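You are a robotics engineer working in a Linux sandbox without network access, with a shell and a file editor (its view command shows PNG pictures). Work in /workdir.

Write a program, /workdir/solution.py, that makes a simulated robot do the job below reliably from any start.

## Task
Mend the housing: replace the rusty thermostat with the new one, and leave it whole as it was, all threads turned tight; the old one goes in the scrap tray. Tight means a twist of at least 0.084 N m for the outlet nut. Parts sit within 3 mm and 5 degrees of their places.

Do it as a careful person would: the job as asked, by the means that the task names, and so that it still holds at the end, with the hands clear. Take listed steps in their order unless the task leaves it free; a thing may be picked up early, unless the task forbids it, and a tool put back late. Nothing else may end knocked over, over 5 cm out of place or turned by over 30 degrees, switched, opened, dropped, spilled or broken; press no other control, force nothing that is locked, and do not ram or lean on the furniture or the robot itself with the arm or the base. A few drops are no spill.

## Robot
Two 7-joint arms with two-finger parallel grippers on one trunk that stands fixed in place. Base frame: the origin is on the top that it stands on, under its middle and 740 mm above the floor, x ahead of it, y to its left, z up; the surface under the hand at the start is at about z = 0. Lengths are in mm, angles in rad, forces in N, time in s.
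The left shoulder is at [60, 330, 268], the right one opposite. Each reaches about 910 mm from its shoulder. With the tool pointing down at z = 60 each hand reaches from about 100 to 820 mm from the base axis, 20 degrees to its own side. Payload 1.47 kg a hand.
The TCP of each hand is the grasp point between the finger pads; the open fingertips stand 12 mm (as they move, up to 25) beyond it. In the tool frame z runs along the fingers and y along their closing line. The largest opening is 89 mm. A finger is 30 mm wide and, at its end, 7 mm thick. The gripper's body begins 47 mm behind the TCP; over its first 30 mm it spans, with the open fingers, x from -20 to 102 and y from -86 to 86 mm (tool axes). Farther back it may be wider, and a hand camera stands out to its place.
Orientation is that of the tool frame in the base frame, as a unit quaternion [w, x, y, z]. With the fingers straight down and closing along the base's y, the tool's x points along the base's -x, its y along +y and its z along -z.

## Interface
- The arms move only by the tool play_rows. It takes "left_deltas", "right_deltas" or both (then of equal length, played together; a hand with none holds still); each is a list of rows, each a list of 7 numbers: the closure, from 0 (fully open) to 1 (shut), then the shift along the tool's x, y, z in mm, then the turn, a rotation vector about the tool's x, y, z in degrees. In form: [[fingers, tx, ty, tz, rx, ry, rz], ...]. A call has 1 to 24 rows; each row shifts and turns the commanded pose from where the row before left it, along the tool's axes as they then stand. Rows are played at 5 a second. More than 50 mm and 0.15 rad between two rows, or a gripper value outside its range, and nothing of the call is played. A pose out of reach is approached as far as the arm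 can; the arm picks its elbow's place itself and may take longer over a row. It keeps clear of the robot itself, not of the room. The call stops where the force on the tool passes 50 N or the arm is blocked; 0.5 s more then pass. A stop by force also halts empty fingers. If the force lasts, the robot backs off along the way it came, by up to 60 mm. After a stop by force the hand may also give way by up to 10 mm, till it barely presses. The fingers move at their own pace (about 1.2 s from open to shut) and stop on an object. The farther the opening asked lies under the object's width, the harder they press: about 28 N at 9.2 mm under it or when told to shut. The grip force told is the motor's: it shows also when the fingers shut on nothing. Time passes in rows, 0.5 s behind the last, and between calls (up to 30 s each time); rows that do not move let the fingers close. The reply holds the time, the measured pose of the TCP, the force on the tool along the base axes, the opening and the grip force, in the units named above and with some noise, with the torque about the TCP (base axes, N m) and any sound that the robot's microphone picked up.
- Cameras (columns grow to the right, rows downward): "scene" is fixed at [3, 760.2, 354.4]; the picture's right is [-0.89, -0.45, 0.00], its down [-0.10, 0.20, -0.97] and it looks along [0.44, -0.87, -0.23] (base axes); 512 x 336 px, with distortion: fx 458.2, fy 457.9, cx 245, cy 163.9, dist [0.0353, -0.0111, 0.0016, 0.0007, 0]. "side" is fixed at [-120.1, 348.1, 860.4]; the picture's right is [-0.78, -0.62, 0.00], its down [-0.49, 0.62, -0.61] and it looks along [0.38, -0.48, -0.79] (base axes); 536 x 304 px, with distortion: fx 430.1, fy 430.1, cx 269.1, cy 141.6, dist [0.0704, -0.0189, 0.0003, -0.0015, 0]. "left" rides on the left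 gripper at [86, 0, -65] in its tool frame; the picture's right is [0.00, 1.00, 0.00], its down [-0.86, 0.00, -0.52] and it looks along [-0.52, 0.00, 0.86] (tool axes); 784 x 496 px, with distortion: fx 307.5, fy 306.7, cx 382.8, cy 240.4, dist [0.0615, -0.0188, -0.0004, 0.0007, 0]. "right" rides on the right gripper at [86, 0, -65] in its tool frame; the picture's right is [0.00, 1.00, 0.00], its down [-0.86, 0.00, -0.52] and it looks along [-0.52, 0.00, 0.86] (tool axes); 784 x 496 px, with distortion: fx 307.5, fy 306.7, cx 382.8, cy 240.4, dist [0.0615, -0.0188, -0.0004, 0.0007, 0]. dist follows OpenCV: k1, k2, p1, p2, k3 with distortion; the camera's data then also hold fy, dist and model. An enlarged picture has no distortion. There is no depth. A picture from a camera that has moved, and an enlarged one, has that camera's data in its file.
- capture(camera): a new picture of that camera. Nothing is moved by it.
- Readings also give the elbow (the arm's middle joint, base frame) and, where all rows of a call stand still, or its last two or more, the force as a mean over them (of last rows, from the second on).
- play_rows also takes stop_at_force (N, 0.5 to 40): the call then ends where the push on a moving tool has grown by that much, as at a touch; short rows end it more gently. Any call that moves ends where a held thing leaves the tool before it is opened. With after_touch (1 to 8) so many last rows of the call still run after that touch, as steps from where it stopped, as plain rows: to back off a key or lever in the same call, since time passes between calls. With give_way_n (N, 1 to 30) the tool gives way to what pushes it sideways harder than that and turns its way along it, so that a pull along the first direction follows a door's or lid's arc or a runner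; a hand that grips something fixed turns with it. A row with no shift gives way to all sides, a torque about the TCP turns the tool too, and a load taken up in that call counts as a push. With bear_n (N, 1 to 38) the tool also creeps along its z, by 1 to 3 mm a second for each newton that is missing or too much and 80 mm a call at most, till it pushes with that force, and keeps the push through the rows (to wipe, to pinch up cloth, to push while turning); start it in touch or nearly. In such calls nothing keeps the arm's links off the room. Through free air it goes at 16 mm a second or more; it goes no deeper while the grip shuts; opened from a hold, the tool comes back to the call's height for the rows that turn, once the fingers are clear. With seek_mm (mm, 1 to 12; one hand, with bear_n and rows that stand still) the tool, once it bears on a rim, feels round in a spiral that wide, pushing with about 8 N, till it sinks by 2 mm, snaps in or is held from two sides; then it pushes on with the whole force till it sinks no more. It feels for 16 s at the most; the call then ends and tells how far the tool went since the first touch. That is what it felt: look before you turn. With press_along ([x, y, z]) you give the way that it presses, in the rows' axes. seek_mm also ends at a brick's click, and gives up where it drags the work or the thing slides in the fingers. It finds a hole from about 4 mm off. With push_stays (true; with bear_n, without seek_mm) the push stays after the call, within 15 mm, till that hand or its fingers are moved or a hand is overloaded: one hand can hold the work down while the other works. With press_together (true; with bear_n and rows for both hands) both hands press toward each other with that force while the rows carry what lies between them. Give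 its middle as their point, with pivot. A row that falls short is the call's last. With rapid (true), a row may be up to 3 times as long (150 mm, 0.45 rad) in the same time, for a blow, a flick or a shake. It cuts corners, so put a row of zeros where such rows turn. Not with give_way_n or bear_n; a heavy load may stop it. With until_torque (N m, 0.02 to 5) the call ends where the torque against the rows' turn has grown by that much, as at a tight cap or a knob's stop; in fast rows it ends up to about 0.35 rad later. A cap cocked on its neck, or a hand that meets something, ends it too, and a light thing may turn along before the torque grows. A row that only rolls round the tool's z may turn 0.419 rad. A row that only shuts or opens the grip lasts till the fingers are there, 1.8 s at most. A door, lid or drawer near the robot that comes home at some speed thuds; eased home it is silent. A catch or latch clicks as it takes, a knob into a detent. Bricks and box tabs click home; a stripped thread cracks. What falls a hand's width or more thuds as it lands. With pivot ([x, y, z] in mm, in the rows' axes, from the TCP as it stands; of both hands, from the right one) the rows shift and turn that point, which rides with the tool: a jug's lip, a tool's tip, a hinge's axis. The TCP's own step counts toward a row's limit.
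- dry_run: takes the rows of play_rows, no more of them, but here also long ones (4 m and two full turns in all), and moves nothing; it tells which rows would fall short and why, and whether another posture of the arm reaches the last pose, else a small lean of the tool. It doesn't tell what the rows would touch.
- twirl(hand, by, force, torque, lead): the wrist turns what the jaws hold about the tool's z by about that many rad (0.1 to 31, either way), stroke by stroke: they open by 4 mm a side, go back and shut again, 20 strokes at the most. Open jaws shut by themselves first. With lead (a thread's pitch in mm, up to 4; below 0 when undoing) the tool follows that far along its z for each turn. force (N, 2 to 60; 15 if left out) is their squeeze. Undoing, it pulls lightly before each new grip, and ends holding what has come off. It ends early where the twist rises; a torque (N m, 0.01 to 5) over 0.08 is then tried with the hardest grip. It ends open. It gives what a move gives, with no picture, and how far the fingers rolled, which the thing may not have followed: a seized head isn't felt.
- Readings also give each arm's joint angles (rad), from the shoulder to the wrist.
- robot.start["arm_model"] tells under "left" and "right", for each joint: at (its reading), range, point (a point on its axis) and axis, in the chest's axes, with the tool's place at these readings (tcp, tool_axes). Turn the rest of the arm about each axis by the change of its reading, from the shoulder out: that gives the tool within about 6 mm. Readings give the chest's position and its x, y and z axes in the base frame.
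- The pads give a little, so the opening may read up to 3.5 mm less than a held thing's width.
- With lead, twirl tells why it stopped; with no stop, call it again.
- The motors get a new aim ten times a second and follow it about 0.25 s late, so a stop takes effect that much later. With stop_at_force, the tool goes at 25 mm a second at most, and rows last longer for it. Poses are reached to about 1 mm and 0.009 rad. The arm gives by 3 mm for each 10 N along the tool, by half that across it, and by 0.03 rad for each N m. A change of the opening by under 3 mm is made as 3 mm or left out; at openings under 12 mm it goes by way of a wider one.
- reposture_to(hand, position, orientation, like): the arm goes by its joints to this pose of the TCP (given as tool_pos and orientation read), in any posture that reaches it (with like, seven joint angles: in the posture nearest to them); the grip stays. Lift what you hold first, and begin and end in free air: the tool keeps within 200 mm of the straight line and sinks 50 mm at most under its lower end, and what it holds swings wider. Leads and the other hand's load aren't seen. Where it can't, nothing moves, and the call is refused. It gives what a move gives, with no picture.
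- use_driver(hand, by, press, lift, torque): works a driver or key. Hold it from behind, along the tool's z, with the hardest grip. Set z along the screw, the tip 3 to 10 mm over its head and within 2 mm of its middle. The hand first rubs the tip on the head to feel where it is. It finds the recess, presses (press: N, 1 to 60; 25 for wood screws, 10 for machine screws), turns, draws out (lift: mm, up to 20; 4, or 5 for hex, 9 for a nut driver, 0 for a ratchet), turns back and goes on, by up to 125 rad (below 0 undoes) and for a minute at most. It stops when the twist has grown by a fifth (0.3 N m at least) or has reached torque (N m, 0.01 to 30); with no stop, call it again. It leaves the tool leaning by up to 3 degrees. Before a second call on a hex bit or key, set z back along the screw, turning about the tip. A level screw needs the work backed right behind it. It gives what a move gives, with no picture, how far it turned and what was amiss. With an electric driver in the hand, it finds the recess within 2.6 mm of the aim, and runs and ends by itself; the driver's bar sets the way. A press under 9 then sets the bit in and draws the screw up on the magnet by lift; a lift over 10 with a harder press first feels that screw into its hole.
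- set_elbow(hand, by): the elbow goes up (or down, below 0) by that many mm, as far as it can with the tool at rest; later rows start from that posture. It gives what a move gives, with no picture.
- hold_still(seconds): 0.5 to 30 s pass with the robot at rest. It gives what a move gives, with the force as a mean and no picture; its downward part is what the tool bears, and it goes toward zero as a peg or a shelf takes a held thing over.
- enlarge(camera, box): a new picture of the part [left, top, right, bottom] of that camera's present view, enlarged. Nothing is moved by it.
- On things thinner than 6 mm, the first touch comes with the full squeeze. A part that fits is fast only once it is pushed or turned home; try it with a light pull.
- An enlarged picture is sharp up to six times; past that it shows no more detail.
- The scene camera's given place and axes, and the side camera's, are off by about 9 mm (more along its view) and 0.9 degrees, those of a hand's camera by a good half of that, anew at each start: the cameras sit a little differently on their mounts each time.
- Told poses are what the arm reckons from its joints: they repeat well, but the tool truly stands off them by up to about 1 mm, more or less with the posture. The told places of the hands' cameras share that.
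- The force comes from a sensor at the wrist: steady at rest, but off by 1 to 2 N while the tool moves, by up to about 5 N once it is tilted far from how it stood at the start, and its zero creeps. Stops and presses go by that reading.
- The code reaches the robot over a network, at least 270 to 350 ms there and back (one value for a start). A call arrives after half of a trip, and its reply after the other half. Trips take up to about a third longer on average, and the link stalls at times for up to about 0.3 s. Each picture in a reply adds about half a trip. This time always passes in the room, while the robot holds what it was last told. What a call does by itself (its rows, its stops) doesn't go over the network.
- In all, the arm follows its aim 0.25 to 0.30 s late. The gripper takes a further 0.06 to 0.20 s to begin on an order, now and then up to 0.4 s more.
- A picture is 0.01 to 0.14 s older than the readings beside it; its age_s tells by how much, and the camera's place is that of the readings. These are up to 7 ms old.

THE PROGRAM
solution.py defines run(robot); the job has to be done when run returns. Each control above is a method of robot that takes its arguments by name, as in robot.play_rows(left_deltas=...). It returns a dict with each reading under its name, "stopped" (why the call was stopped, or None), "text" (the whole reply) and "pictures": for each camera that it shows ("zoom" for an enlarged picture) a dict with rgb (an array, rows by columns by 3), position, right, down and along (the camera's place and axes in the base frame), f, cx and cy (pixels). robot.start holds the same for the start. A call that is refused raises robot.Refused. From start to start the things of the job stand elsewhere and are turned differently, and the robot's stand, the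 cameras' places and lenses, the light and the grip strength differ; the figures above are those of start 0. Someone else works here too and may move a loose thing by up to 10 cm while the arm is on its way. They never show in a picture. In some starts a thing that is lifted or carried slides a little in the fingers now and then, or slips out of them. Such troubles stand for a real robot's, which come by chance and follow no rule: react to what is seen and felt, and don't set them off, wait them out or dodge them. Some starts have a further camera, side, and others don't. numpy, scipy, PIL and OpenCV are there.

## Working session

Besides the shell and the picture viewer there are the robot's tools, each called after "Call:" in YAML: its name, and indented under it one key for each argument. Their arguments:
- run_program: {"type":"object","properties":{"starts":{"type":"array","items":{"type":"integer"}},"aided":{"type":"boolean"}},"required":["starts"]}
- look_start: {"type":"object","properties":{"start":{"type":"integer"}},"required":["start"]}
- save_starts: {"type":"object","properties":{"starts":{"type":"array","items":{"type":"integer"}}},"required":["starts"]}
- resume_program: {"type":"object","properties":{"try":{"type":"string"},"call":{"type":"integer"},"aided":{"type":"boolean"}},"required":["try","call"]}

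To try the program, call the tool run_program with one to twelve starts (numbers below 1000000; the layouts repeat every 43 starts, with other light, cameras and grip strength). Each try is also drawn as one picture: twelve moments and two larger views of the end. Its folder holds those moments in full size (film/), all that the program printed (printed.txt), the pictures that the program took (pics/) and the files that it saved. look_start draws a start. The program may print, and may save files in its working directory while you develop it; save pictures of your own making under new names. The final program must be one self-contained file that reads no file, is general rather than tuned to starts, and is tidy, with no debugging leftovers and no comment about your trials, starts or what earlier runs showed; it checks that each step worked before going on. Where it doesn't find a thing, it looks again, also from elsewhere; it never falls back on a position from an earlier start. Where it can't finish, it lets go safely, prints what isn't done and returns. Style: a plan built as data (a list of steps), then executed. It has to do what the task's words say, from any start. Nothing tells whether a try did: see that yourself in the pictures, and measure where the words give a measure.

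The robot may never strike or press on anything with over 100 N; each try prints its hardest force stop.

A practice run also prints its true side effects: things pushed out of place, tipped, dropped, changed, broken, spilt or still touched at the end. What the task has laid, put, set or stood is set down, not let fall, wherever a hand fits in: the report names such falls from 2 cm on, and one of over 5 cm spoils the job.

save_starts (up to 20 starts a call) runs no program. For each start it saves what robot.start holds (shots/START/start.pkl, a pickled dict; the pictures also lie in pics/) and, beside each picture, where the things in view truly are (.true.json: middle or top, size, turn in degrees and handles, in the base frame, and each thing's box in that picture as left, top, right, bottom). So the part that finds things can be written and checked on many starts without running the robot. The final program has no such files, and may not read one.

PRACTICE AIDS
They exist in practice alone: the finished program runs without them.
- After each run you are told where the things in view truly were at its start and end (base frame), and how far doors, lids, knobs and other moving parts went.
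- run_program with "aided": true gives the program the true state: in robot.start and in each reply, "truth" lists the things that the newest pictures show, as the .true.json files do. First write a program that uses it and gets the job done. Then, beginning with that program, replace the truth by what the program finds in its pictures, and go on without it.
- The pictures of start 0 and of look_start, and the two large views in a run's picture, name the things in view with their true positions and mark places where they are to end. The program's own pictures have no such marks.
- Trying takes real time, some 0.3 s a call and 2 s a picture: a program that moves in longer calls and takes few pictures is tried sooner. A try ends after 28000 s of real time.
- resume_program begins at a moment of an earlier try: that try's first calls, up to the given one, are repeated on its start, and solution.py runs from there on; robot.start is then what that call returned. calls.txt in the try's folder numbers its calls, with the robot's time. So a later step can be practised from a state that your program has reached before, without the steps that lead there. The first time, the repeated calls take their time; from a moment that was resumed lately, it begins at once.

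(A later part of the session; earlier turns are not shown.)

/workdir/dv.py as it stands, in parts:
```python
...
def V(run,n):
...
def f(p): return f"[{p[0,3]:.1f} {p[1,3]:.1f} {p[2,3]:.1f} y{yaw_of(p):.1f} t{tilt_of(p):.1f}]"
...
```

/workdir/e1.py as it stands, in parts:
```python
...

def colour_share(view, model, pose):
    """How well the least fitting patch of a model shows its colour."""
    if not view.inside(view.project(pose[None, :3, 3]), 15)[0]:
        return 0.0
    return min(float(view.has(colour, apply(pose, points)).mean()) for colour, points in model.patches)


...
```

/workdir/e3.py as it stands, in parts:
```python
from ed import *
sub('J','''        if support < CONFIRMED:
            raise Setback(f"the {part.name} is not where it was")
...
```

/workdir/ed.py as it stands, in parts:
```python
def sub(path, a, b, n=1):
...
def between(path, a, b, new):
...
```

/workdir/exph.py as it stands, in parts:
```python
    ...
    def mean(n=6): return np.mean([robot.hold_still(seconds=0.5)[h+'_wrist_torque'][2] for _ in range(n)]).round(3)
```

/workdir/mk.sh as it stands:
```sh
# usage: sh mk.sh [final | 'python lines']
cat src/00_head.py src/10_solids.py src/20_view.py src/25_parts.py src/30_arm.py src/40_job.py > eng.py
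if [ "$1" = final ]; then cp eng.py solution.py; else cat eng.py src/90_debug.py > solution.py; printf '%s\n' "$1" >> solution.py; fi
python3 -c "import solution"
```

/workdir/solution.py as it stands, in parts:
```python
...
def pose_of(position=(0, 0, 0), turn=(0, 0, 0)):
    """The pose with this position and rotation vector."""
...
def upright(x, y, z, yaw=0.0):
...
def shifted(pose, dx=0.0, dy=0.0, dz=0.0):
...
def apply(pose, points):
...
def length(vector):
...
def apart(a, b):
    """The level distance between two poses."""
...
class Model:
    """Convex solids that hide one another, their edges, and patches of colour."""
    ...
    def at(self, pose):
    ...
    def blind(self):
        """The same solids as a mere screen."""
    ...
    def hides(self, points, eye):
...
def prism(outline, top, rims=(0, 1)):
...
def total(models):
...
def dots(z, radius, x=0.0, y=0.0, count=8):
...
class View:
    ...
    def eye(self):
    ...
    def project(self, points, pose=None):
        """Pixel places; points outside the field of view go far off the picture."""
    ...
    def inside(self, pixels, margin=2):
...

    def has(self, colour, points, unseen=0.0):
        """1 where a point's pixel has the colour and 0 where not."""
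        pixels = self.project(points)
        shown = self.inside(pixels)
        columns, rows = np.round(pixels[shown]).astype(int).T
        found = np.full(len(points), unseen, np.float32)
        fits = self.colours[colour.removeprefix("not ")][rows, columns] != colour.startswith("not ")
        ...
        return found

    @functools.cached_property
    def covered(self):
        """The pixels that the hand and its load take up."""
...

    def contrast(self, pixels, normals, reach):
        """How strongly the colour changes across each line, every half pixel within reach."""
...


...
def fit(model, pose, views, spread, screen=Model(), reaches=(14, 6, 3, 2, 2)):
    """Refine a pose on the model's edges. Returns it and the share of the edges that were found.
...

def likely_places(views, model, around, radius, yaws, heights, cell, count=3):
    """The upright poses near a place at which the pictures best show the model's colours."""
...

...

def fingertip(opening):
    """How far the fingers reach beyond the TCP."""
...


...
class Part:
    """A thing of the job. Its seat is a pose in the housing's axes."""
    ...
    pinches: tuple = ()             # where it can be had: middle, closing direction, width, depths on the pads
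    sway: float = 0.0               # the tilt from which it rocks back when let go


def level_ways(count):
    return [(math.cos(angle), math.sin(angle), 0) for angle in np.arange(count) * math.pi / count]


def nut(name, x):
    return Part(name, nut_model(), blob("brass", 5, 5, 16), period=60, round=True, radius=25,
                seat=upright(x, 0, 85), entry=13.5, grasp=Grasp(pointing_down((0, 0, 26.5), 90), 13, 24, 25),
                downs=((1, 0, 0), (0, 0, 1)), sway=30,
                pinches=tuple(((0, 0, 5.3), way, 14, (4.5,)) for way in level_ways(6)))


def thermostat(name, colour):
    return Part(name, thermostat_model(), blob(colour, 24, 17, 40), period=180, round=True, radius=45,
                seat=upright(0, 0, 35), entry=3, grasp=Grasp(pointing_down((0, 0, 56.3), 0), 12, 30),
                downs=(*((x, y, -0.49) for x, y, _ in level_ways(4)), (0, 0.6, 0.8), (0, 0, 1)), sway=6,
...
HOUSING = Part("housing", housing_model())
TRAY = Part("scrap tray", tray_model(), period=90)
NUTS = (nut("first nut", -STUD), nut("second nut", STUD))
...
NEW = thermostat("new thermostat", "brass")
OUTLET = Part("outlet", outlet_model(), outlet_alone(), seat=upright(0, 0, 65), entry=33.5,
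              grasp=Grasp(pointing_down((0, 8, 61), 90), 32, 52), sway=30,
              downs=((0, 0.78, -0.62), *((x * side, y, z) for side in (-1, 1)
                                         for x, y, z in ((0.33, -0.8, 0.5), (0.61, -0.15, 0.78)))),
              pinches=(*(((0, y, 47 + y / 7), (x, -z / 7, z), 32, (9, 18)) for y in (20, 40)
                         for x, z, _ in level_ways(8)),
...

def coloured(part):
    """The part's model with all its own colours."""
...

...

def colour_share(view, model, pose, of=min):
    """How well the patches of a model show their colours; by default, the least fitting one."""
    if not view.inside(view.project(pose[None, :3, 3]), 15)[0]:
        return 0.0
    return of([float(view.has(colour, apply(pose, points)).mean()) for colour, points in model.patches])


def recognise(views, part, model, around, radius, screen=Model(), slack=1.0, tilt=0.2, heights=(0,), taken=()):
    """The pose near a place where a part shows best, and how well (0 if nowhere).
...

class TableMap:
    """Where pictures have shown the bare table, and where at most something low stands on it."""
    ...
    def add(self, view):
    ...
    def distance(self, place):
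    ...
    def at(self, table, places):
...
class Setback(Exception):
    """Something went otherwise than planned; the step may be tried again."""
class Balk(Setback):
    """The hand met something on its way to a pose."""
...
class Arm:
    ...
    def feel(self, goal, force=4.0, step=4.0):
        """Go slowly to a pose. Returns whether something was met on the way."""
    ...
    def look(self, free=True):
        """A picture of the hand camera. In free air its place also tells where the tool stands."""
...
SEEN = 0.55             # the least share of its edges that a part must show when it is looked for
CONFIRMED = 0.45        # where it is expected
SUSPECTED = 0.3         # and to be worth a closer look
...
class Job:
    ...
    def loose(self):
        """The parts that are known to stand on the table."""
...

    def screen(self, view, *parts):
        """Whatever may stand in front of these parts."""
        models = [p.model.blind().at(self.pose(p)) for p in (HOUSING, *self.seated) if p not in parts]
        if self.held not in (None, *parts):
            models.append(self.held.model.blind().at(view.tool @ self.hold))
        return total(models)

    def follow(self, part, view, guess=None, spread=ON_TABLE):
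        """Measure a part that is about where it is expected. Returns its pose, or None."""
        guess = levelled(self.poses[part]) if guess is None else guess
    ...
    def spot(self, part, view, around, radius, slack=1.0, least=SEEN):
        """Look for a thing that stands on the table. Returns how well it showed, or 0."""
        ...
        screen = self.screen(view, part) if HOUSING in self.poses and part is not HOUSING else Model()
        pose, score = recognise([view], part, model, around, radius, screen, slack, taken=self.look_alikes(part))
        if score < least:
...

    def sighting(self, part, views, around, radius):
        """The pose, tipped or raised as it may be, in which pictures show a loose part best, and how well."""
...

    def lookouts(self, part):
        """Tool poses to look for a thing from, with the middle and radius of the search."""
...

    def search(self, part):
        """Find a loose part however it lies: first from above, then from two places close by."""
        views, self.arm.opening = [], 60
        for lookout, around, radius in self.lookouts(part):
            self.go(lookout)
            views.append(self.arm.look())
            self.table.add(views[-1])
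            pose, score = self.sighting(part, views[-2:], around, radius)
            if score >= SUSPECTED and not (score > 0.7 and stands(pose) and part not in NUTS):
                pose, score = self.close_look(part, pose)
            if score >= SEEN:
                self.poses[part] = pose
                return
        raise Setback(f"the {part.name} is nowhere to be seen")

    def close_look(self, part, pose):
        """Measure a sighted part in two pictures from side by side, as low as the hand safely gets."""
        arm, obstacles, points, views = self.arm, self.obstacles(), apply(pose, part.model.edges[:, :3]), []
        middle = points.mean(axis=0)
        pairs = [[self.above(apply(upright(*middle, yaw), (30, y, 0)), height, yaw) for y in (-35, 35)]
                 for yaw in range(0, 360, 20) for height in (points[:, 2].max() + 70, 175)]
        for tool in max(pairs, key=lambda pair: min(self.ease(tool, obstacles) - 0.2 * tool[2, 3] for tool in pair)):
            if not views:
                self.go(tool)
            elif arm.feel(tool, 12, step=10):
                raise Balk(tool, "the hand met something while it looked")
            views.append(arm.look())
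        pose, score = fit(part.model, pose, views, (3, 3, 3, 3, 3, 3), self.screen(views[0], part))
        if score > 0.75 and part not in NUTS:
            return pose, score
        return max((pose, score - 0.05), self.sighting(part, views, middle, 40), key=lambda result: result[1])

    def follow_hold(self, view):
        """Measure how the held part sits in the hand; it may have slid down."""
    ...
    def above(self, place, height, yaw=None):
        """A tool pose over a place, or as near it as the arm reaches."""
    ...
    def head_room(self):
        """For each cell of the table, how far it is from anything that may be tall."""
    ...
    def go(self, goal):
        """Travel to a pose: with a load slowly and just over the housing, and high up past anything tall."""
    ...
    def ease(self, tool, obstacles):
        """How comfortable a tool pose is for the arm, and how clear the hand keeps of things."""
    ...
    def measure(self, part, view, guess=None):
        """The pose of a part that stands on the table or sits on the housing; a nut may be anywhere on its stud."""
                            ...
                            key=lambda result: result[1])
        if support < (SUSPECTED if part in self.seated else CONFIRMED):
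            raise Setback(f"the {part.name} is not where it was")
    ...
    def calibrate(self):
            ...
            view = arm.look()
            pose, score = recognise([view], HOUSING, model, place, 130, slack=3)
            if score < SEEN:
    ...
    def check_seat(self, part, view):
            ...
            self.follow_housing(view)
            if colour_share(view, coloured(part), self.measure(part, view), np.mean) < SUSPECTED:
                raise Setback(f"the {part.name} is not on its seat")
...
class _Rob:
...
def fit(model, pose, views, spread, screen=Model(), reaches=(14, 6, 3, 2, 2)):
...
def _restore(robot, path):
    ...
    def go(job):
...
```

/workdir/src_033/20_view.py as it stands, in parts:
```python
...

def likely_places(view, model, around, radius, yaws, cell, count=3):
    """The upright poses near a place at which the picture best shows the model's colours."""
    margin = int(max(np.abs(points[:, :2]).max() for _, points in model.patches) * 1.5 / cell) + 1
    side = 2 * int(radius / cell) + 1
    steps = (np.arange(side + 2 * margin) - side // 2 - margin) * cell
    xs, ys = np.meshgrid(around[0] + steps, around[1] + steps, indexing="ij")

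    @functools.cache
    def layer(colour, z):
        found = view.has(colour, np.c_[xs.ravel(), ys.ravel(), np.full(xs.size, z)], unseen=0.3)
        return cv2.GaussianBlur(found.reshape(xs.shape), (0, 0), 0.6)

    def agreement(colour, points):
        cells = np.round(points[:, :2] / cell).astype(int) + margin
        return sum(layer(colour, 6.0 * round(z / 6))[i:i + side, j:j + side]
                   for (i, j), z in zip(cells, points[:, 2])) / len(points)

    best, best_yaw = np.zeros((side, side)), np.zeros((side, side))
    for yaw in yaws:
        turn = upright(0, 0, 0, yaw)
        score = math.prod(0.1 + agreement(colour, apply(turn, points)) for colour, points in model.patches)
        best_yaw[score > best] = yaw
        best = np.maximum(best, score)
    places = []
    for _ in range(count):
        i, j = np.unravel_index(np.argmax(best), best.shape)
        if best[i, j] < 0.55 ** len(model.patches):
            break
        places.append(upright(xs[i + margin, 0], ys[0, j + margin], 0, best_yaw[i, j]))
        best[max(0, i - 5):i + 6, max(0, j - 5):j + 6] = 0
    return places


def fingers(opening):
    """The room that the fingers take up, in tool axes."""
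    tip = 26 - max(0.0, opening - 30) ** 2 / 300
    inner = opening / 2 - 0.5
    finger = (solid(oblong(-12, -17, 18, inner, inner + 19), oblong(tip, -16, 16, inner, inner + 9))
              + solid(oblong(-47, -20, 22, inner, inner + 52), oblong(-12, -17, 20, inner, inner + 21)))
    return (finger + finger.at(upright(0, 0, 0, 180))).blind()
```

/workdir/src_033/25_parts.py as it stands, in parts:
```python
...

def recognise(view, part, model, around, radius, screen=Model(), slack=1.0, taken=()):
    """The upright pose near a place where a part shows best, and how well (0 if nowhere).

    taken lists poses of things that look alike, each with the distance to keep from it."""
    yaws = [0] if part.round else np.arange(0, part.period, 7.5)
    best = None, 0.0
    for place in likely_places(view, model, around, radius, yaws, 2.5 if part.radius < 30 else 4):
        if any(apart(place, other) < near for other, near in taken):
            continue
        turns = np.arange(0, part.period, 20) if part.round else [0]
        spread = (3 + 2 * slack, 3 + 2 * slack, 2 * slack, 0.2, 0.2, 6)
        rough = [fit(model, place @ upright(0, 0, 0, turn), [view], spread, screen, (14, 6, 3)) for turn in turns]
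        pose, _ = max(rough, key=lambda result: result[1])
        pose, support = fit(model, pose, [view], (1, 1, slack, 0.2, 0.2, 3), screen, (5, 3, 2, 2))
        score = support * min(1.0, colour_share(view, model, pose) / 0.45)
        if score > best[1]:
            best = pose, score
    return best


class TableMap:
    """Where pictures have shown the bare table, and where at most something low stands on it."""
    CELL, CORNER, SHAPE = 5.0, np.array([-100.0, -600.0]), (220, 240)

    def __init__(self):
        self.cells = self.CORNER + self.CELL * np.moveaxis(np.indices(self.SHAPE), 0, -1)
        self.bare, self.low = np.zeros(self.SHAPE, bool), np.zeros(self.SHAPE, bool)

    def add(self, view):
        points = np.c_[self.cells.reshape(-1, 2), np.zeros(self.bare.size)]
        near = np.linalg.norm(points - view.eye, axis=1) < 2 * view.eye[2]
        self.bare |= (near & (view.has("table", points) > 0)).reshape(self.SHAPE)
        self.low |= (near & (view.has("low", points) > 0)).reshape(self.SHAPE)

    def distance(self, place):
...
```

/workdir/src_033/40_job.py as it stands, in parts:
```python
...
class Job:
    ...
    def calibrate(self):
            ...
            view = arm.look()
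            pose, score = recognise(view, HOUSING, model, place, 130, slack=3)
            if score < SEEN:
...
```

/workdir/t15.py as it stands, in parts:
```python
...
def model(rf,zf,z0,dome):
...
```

View /tmp/o.png

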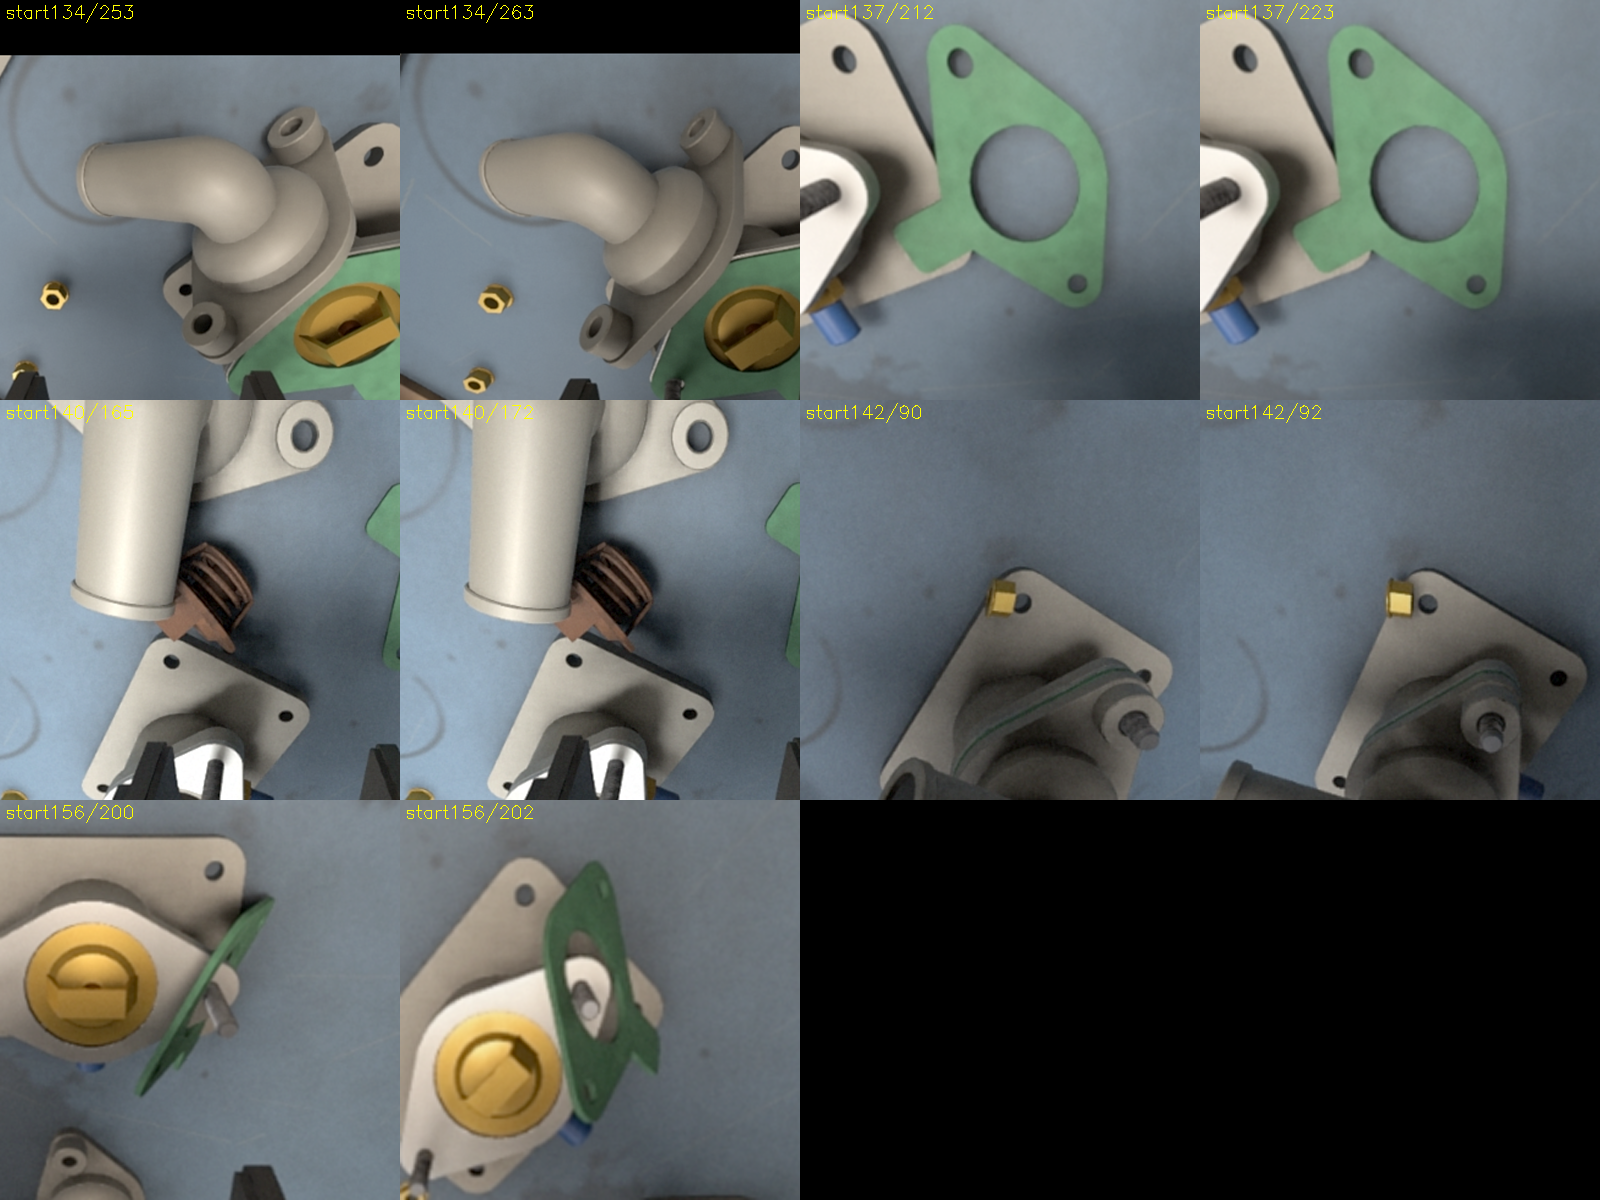

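```bash
cd /workdir; cp -r src src_040; cat > e4.py <<'E'
from ed import *
# ---- pictures
between('V','    def has(self','    def contrast(','''    def sample(self, image, points, unseen=0.0):
        """What a map of the picture holds at the pixels of points."""
        pixels = self.project(points)
        shown = self.inside(pixels)
        columns, rows = np.round(pixels[shown]).astype(int).T
        found = np.full(len(points), unseen, np.float32)
        found[shown] = np.where(self.covered[rows, columns], unseen, image[rows, columns])
        return found

    def has(self, colour, points, unseen=0.0):
        """1 where a point's pixel has the colour and 0 where not."""
        return self.sample(self.colours[colour], points, unseen)

    def shade(self, model, grain=4):
        """The pixels that a model takes up."""
        columns, rows = np.meshgrid(*(np.arange(grain // 2, n, grain) for n in self.size))
        pixels = np.c_[columns.ravel(), rows.ravel()].astype(float)
        flat = cv2.undistortPoints(((pixels - self.centre) / self.focal)[:, None], np.eye(3), self.dist)[:, 0]
        far = apply(self.pose, np.c_[flat, np.ones(len(flat))] * 1000)
        mask = model.hides(far, self.eye).reshape(rows.shape).astype(np.uint8)
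        return cv2.resize(mask, tuple(self.size), interpolation=cv2.INTER_NEAREST)

    @functools.cached_property
    def covered(self):
        return self.shade(self.screen, 8) > 0

''')
between('V','def likely_places(','def fingertip','''def likely_places(view, model, around, radius, yaws, cell, count=3):
    """The upright poses near a place at which a picture best shows the model's colours."""
    margin = int(max(np.abs(points[:, :2]).max() for _, points in model.patches) * 1.5 / cell) + 1
    side = 2 * int(radius / cell) + 1
    steps = (np.arange(side + 2 * margin) - side // 2 - margin) * cell
    xs, ys = np.meshgrid(around[0] + steps, around[1] + steps, indexing="ij")

    @functools.cache
    def layer(colour, z):
        found = view.has(colour, np.c_[xs.ravel(), ys.ravel(), np.full(xs.size, z)], unseen=0.3)
        return cv2.GaussianBlur(found.reshape(xs.shape), (0, 0), 0.6)

    def agreement(colour, points):
        cells = np.round(points[:, :2] / cell).astype(int) + margin
        return sum(layer(colour, 6.0 * round(z / 6))[i:i + side, j:j + side]
                   for (i, j), z in zip(cells, points[:, 2])) / len(points)

    scores = np.array([math.prod(0.1 + agreement(colour, apply(upright(0, 0, 0, yaw), points))
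                                 for colour, points in model.patches) for yaw in yaws])
    best, places = scores.max(axis=0), []
    for _ in range(count):
        i, j = np.unravel_index(np.argmax(best), best.shape)
        if best[i, j] < 0.55 ** len(model.patches):
            break
        places.append(upright(xs[i + margin, 0], ys[0, j + margin], 0, yaws[np.argmax(scores[:, i, j])]))
        best[max(0, i - 5):i + 6, max(0, j - 5):j + 6] = 0
    return places


class Traces:
    """Where a picture shows a colour, apart from the known things that have it too."""

    def __init__(self, view, colour, twins, screen):
        shown = cv2.morphologyEx(view.colours[colour].astype(np.uint8), cv2.MORPH_OPEN, np.ones((3, 3), np.uint8))
        self.view = view
        self.own = shown > cv2.dilate(view.shade(view.screen + twins), np.ones((9, 9), np.uint8))
        self.astray = cv2.distanceTransform(1 - (shown | view.shade(screen)), cv2.DIST_L2, 3)

    def pixels_near(self, place, size, count=50):
        """Some of the colour's pixels round a place, and how many pixels make a mm there."""
        scale = self.view.focal[0] / ((place - self.view.eye) @ self.view.pose[:3, 2])
        pixels = np.argwhere(self.own)[:, ::-1]
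        pixels = pixels[np.linalg.norm(pixels - self.view.project(place[None]), axis=1) < size * scale]
        return pixels[::len(pixels) // count + 1].astype(np.float32), scale


def lumps(traces, size, around, radius, allowed):
    """Places where the pictures agree on a lump of about this radius, the likeliest first."""
    cell, found = max(2.0, size / 12), []
    steps = np.arange(-radius, radius, cell)
    grid = np.stack(np.meshgrid(around[0] + steps, around[1] + steps, indexing="ij"), axis=-1)
    weight = allowed(grid) * np.exp(-np.linalg.norm(grid - around[:2], axis=2) / 400)
    heights, scores = np.arange(5, 105, 6) if len(traces) > 1 else [size / 2], []
    for z in heights:
        points = np.c_[grid.reshape(-1, 2), np.full(weight.size, z)]
        layer = math.prod(trace.view.sample(trace.own, points) for trace in traces).reshape(weight.shape)
        middle, wide = (cv2.GaussianBlur(layer, (0, 0), share * size / cell) for share in (0.5, 1.5))
        scores.append((middle - 1.3 * wide) * weight * (1 - z / 500))
    best, levels = np.max(scores, axis=0), np.argmax(scores, axis=0)
    while best.max() > 0.03 and len(found) < 5:
        index = np.unravel_index(np.argmax(best), best.shape)
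        found.append(np.append(grid[index], heights[levels[index]]))
        best[np.linalg.norm(grid - grid[index], axis=2) < 1.5 * size] = 0
    return found


def tumbled(model, traces, place, size):
    """Poses, turned any way, in which a model about fills its colour's pixels round a place."""
    points = model.edges[::len(model.edges) // 110 + 1, :3]
    middle, random = points.mean(axis=0), np.random.default_rng(0)
    targets = [trace.pixels_near(place, 1.4 * size) for trace in traces]

    def misfit(turns, places):
        world = ((points - middle) @ turns.inv().as_matrix() + places[:, None]).reshape(-1, 3)
        costs = np.maximum(-world[:, 2].reshape(len(places), -1).min(axis=1) - 2, 0)
        for trace, (pixels, scale) in zip(traces, targets):
            astray = trace.view.sample(trace.astray, world, 2.0).reshape(len(places), -1)
            costs += np.minimum(astray / scale, size / 4).mean(axis=1)
            shown = trace.view.project(world).astype(np.float32).reshape(len(places), -1, 2)
            for x, y in pixels:
                gaps = np.sqrt(((shown[..., 0] - x) ** 2 + (shown[..., 1] - y) ** 2).min(axis=1))
                costs += np.minimum(gaps / scale, size / 4) / len(pixels)
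        return costs

    turns = Rotation.from_quat(random.normal(size=(3000, 4)))
    places = place + 0.1 * size * random.normal(size=(3000, 3))
    costs, brood = misfit(turns, places), 24
    for count, spread in zip((60, 60, 50, 40, 30, 24, 20, 16, 14, 12, 12, 12), np.geomspace(0.3, 0.04, 12)):
        parents = np.repeat(np.argsort(costs)[:count], brood)
        steps = spread * random.normal(size=(len(parents), 6)) * (np.arange(len(parents)) % brood > 0)[:, None]
        turns, places = Rotation.from_rotvec(steps[:, 3:] / 2) * turns[parents], places[parents] + steps[:, :3] * size / 3
        costs = misfit(turns, places)
        best = costs.reshape(count, brood).argmin(axis=1) + brood * np.arange(count)
        turns, places, costs = turns[best], places[best], costs[best]
    return [pose_of(at, turn) @ pose_of(-middle) for at, turn in zip(places, turns.as_rotvec(degrees=True))]


''')
# ---- parts
between('P','def coloured(part):','@functools.cache\ndef grasps','')
sub('P','''    sway: float = 0.0               # the tilt from which it rocks back when let go
''','''    sway: float = 0.0               # the tilt from which it rocks back when let go

    @property
    def colour(self):
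        return (self.model + self.alone).patches[0][0]

    @property
    def size(self):
        """How far it reaches from its middle."""
        points = self.model.edges[:, :3]
        return np.linalg.norm(points - points.mean(axis=0), axis=1).max()

    def shows(self, view, pose):
        """The share of it that has its colour in a picture, if it is at a pose."""
        points = [points for colour, points in (self.model + self.alone).patches if colour == self.colour]
        return view.has(self.colour, apply(pose, np.concatenate(points))).mean()
''')
sub('P','''def colour_share(view, model, pose, of=min):
    """How well the patches of a model show their colours; by default, the least fitting one."""''','''def colour_share(view, model, pose):
    """How well the least fitting patch of a model shows its colour."""''')
sub('P','return of([float(view.has(colour, apply(pose, points)).mean()) for colour, points in model.patches])','return min(float(view.has(colour, apply(pose, points)).mean()) for colour, points in model.patches)')
between('P','def recognise(','class TableMap','''def recognise(view, part, model, around, radius, screen=Model(), slack=1.0, taken=()):
    """The upright pose near a place where a part shows best, and how well (0 if nowhere).

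    taken lists poses of things that look alike, each with the distance to keep from it."""
    yaws = [0] if part.round else np.arange(0, part.period, 7.5)
    best = None, 0.0
    for place in likely_places(view, model, around, radius, yaws, 2.5 if part.radius < 30 else 4):
        if any(apart(place, other) < near for other, near in taken):
            continue
        turns = np.arange(0, part.period, 20) if part.round else [0]
        spread = (3 + 2 * slack, 3 + 2 * slack, 2 * slack, 0.2, 0.2, 6)
        rough = [fit(model, place @ upright(0, 0, 0, turn), [view], spread, screen, (14, 6, 3)) for turn in turns]
        pose, _ = max(rough, key=lambda result: result[1])
        pose, support = fit(model, pose, [view], (1, 1, slack, 0.1, 0.1, 3), screen, (5, 3, 2, 2))
        score = support * min(1.0, colour_share(view, model, pose) / 0.45)
        if score > best[1]:
            best = pose, score
    return best


def settle(part, views, guesses, screen):
    """The best of several rough poses of a part after a fit of its edges, and how well it shows."""
    shift, turn = part.size / 25, 5 + 30 / part.size
    spread = np.array([shift] * 3 + [turn] * 3)
    spins = np.arange(0, part.period, 20) if part.round else [0]
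    rough = [fit(part.model, guess @ upright(0, 0, 0, spin), views, spread, screen, (10, 5, 3))
             for guess in guesses for spin in spins]
    rough.sort(key=lambda result: -result[1])
    fine = [fit(part.model, pose, views, spread / 1.5, screen, (8, 5, 3, 2, 2)) for pose, _ in rough[:4]]
    return max(((pose, support * min(1, max(part.shows(view, pose) for view in views) / 0.3)) for pose, support in fine),
               key=lambda result: result[1])


''')
sub('P','''TRAY = Part(''','''SENSOR = prism(dots(26, 14, count=12), 48).blind().at(pose_of((0, 0, 28), (90, 0, 0)))
TRAY = Part(''')
# ---- job
sub('J','recognise([view], part, model,','recognise(view, part, model,')
sub('J','recognise([view], HOUSING','recognise(view, HOUSING')
between('J','    def screen(self','    def follow(self','''    def screen(self, view, *parts):
        """Whatever may stand in front of these parts."""
        tall = [HOUSING, *self.seated] + [OUTLET] * (OUTLET in self.loose() and OUTLET not in self.upset)
        models = [p.model.blind().at(shifted(self.pose(p), dz=-0.8)) for p in tall if p not in parts]
        if self.held not in (None, *parts):
            models.append(self.held.model.blind().at(view.tool @ self.hold))
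        return total(models)

''')
between('J','    def sighting(self','    def lookouts','''    def traces(self, part, view):
        twins = [other.model.blind().at(self.pose(other)) for other in {*self.poses, *self.seated}
                 if other is not part and other.colour == part.colour]
        return Traces(view, part.colour, total(twins) + SENSOR.at(self.poses[HOUSING]), self.screen(view, part))

    def lumps(self, part, traces, around, radius):
        """Places within the arm's room where pictures show something that may be a part."""
        room = (self.head_room() > 0) & (self.table.distance(self.poses[HOUSING][:3, 3]) < 400)
        room &= self.table.cells[..., 0] > 60
        return lumps(traces, part.size, around, radius, lambda cells: self.table.at(room, cells))

    def sighting(self, part, views, around):
        """The pose, tipped or raised as it may be, in which close pictures show a loose part, and how well."""
        traces, seat = [self.traces(part, view) for view in views], self.poses[HOUSING] @ part.seat
        guesses = [shifted(seat, dz=dz) for dz in (5, part.entry) if length(around[:2] - seat[:2, 3]) < part.size]
        for place in self.lumps(part, traces, around, 30 + part.size / 2)[:1]:
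            guesses += tumbled(part.model, traces, place, part.size)
        return settle(part, views, guesses, self.screen(views[0], part)) if guesses else (None, 0.0)

''')
between('J','    def search(self','    def follow_hold','''    def search(self, part):
        """Find a loose part however it lies: first from above, then from two places close by."""
        traces, tried, self.arm.opening = [], [], 60
        for lookout, around, radius in self.lookouts(part):
            self.go(lookout)
            view = self.arm.look()
            self.table.add(view)
            if part is NEW and not self.balks and self.spot(part, view, around, radius, least=0.75):
                return
            traces.append(self.traces(part, view))
            places = self.lumps(part, traces[-2:], around, radius) or self.lumps(part, traces[-1:], around, radius)
            for place in [p for p in places if all(length(p - other) > part.size for other in tried)][:2]:
                tried.append(place)
                pose, score = self.sighting(part, self.close_views(part, place), place)
                if score >= SEEN:
                    self.poses[part] = pose
                    return
        raise Setback(f"the {part.name} is nowhere to be seen")

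    def close_views(self, part, place):
        """Two pictures of a place from side by side, as low as the hand safely gets."""
        arm, obstacles, views = self.arm, self.obstacles(), []
        pairs = [[self.above(apply(upright(*place, yaw), (30, y, 0)), height, yaw) for y in (-35, 35)]
                 for yaw in range(0, 360, 20) for height in (place[2] + 2 * part.size + 55, 175 + part.size / 2)]
        for tool in max(pairs, key=lambda pair: min(self.ease(tool, obstacles) - 0.2 * tool[2, 3] for tool in pair)):
            if not views:
                self.go(tool)
            elif arm.feel(tool, 12, step=10):
                raise Balk(tool, "the hand met something while it looked")
            views.append(arm.look())
        return views

''')
sub('J','if support < (SUSPECTED if part in self.seated else CONFIRMED):','if support < CONFIRMED:')
sub('J','if colour_share(view, coloured(part), self.measure(part, view), np.mean) < SUSPECTED:','if part.shows(view, self.measure(part, view)) < SUSPECTED:')
E
python3 e4.py; sh mk.sh ''
cat > t29.py <<'E'
# offline: lumps in the look-out pictures and sighting in the close pairs after each drop
from dv import *
import solution as s, re, glob, io, contextlib, time, sys
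class R: start=None
KEY={'first nut':'nut','second nut':'nut','outlet':'water','gasket':'gasket','rusty thermostat':'rusty','new thermostat':'new th'}
STEP={3:s.NEW,4:s.NUTS[0],5:s.NUTS[1],6:s.OUTLET,7:s.GASKET,8:s.RUSTY,9:s.NEW,10:s.GASKET,11:s.OUTLET,12:s.NUTS[0],13:s.NUTS[1]}
def cases(pattern):
    for d in sorted(glob.glob(f'runs/{pattern}')):
        run=d[5:]; st=None; who=''; far=[]; close=[]; done=set()
        for l in open(d+'/log.txt'):
            if m:=re.match(r'=== STEP (\d+)',l): st=int(m[1]); far=[]; close=[]
            elif m:=re.match(r' *[\d.]+ #\d+ \w (\S+)',l): who=m[1]
            elif l.startswith('setback'): far=[]; close=[]
            elif m:=re.match(r' +#(\d+) look',l):
                if 'close_look' in who or 'close_views' in who:
                    close.append(int(m[1]))
                    if len(close)==2: yield run,st,list(far),close; close=[]
                elif 'search' in who: far.append(int(m[1]))
if __name__=='__main__':
  seen=set(); ims=[]
  for run,st,far,close in cases(sys.argv[1]):
    part=STEP[st]; vs=[V(run,n) for n in close]; mid=(vs[0].tool[:3,3]+vs[1].tool[:3,3])/2
    T=[t for t in vs[0].truth if KEY[part.name] in t['name'] and 'centre' in t]
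    if not T: continue
    t=min(T,key=lambda t:length(np.array(t['centre'][:2])-mid[:2])); c=np.array(t['centre'],float)
    key=(run,part.name,tuple((c//8).astype(int)))
    if length(c[:2]-mid[:2])>75 or key in seen: continue
    seen.add(key)
    j=s._restore(R,f'runs/{run}/state{st}.pkl'); j.seated.discard(part); j.upset.add(part); t0=time.time()
    with contextlib.redirect_stdout(io.StringIO()):
        fv=[V(run,n) for n in far[:2]]; tr=[j.traces(part,v) for v in fv]
        rank=[[round(length(p[:2]-c[:2])) for p in j.lumps(part,tr[:k+1],fv[0].tool[:3,3],(130,220)[k])] for k in range(len(tr))]
        t1=time.time(); pose,sc=j.sighting(part,vs,c+(8,-8,0))
    print(run[4:],close[0],part.name,'true',c.astype(int),t['tilt'],'|',pose is not None and f(pose),round(sc,2),'lumps',rank,'%.0f+%.0fs'%(t1-t0,time.time()-t1),flush=True)
E
time python3 t29.py '040_start1[34]*'
```

```text
start130 47 first nut true [583 -34   5] 0 | [582.4 -33.1 -0.1 y-61.7 t2.1] 0.88 lumps [[2, 117]] 1+2s
start130 300 second nut true [405 112   5] 0 | [404.2 111.9 -0.0 y-8.8 t1.9] 0.87 lumps [[2]] 0+2s
start130 360 second nut true [554 -75   5] 0 | [554.0 -74.9 0.1 y55.7 t1.5] 0.91 lumps [[241], []] 1+3s
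start131 19 new thermostat true [338 -23  21] 0 | [338.1 -22.6 -0.0 y38.7 t0.6] 0.88 lumps [[4]] 0+5s
start131 129 outlet true [ 681 -100   26] 141 | [657.7 -80.5 51.3 y-81.3 t141.0] 0.8 lumps [[], [321, 264, 381]] 1+3s
start134 253 outlet true [313  69  41] 69 | [298.5 54.3 68.7 y-54.9 t168.6] 0.26 lumps [[9], [145, 223, 6, 230]] 1+2s
start137 210 gasket true [202 -39   9] 9 | False 0.0 lumps [[19]] 0+1s
start140 163 rusty thermostat true [269 -49  22] 64 | [296.4 -52.6 31.3 y-7.2 t95.7] 0.47 lumps [[3, 177]] 0+4s
start142 81 second nut true [277  -4  18] 90 | [279.4 -3.3 17.5 y-163.5 t152.4] 0.57 lumps [[4]] 1+3s
start146 20 new thermostat true [330 -67  21] 0 | [321.9 -67.6 42.5 y-4.2 t160.1] 0.43 lumps [[7]] 0+6s
start146 163 rusty thermostat true [652   9  23] 63 | [640.5 25.7 14.2 y11.1 t64.2] 0.76 lumps [[2]] 0+4s
start146 279 outlet true [ 434 -177   26] 141 | [435.1 -177.2 58.1 y109.8 t151.1] 0.26 lumps [[43], [380, 47]] 1+3s
start146 304 outlet true [526 -86  38] 53 | [548.8 -83.2 22.6 y98.1 t36.7] 0.23 lumps [[132], [314, 134]] 1+3s
start146 424 second nut true [298 196   5] 0 | [296.6 195.3 0.5 y-5.6 t3.4] 0.85 lumps [[5]] 0+2s
real	0m56.920s
user	1m41.423s
sys	0m2.315s
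```

```bash
cd /workdir && ls && wc -l src/*.py && cat mk.sh && cat ed.py
```

```text
D.json
D2.json
__pycache__
dims.py
dv.py
e1.py
e2.py
e3.py
e4.py
ed.py
eng.py
exp1.py
exph.py
lc.sh
lg.sh
lib0.py
lib1.py
lm.sh
mk.sh
mont.py
pics
runs
sb.py
shots
solution.py
src
src_033
src_040
start0
summ.py
sup.py
t1.py
t10.py
t11.py
t12.py
t13.py
t14.py
t15.py
t2.py
t20.py
t21.py
t22.py
t23.py
t24.py
t25.py
t26.py
t27.py
t28.py
t29.py
t3.py
t4.py
t5.py
t6.py
t7.py
t8.py
t9.py
tm.py
tools.py
tr.py
x1.py
x2.py
x3.py
x4.py
  100 src/00_head.py
  200 src/10_solids.py
  291 src/20_view.py
  173 src/25_parts.py
  251 src/30_arm.py
  818 src/40_job.py
  114 src/90_debug.py
 1947 total
# usage: sh mk.sh [final | 'python lines']
cat src/00_head.py src/10_solids.py src/20_view.py src/25_parts.py src/30_arm.py src/40_job.py > eng.py
if [ "$1" = final ]; then cp eng.py solution.py; else cat eng.py src/90_debug.py > solution.py; printf '%s\n' "$1" >> solution.py; fi
python3 -c "import solution"
def sub(path, a, b, n=1):
    path='/workdir/src/'+{'H':'00_head.py','S':'10_solids.py','V':'20_view.py','P':'25_parts.py','A':'30_arm.py','J':'40_job.py','D':'90_debug.py'}.get(path,path)
    s=open(path).read(); assert s.count(a)>=1, 'missing: '+a; assert n!=1 or s.count(a)==1, 'many: '+a
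    open(path,'w').write(s.replace(a,b))
def between(path, a, b, new):
    path='/workdir/src/'+{'H':'00_head.py','S':'10_solids.py','V':'20_view.py','P':'25_parts.py','A':'30_arm.py','J':'40_job.py','D':'90_debug.py'}.get(path,path)
    s=open(path).read(); assert s.count(a)==1, 'start: '+a; i=s.index(a); j=s.index(b,i+len(a)) if b else len(s)
    open(path,'w').write(s[:i]+new+s[j:])
```

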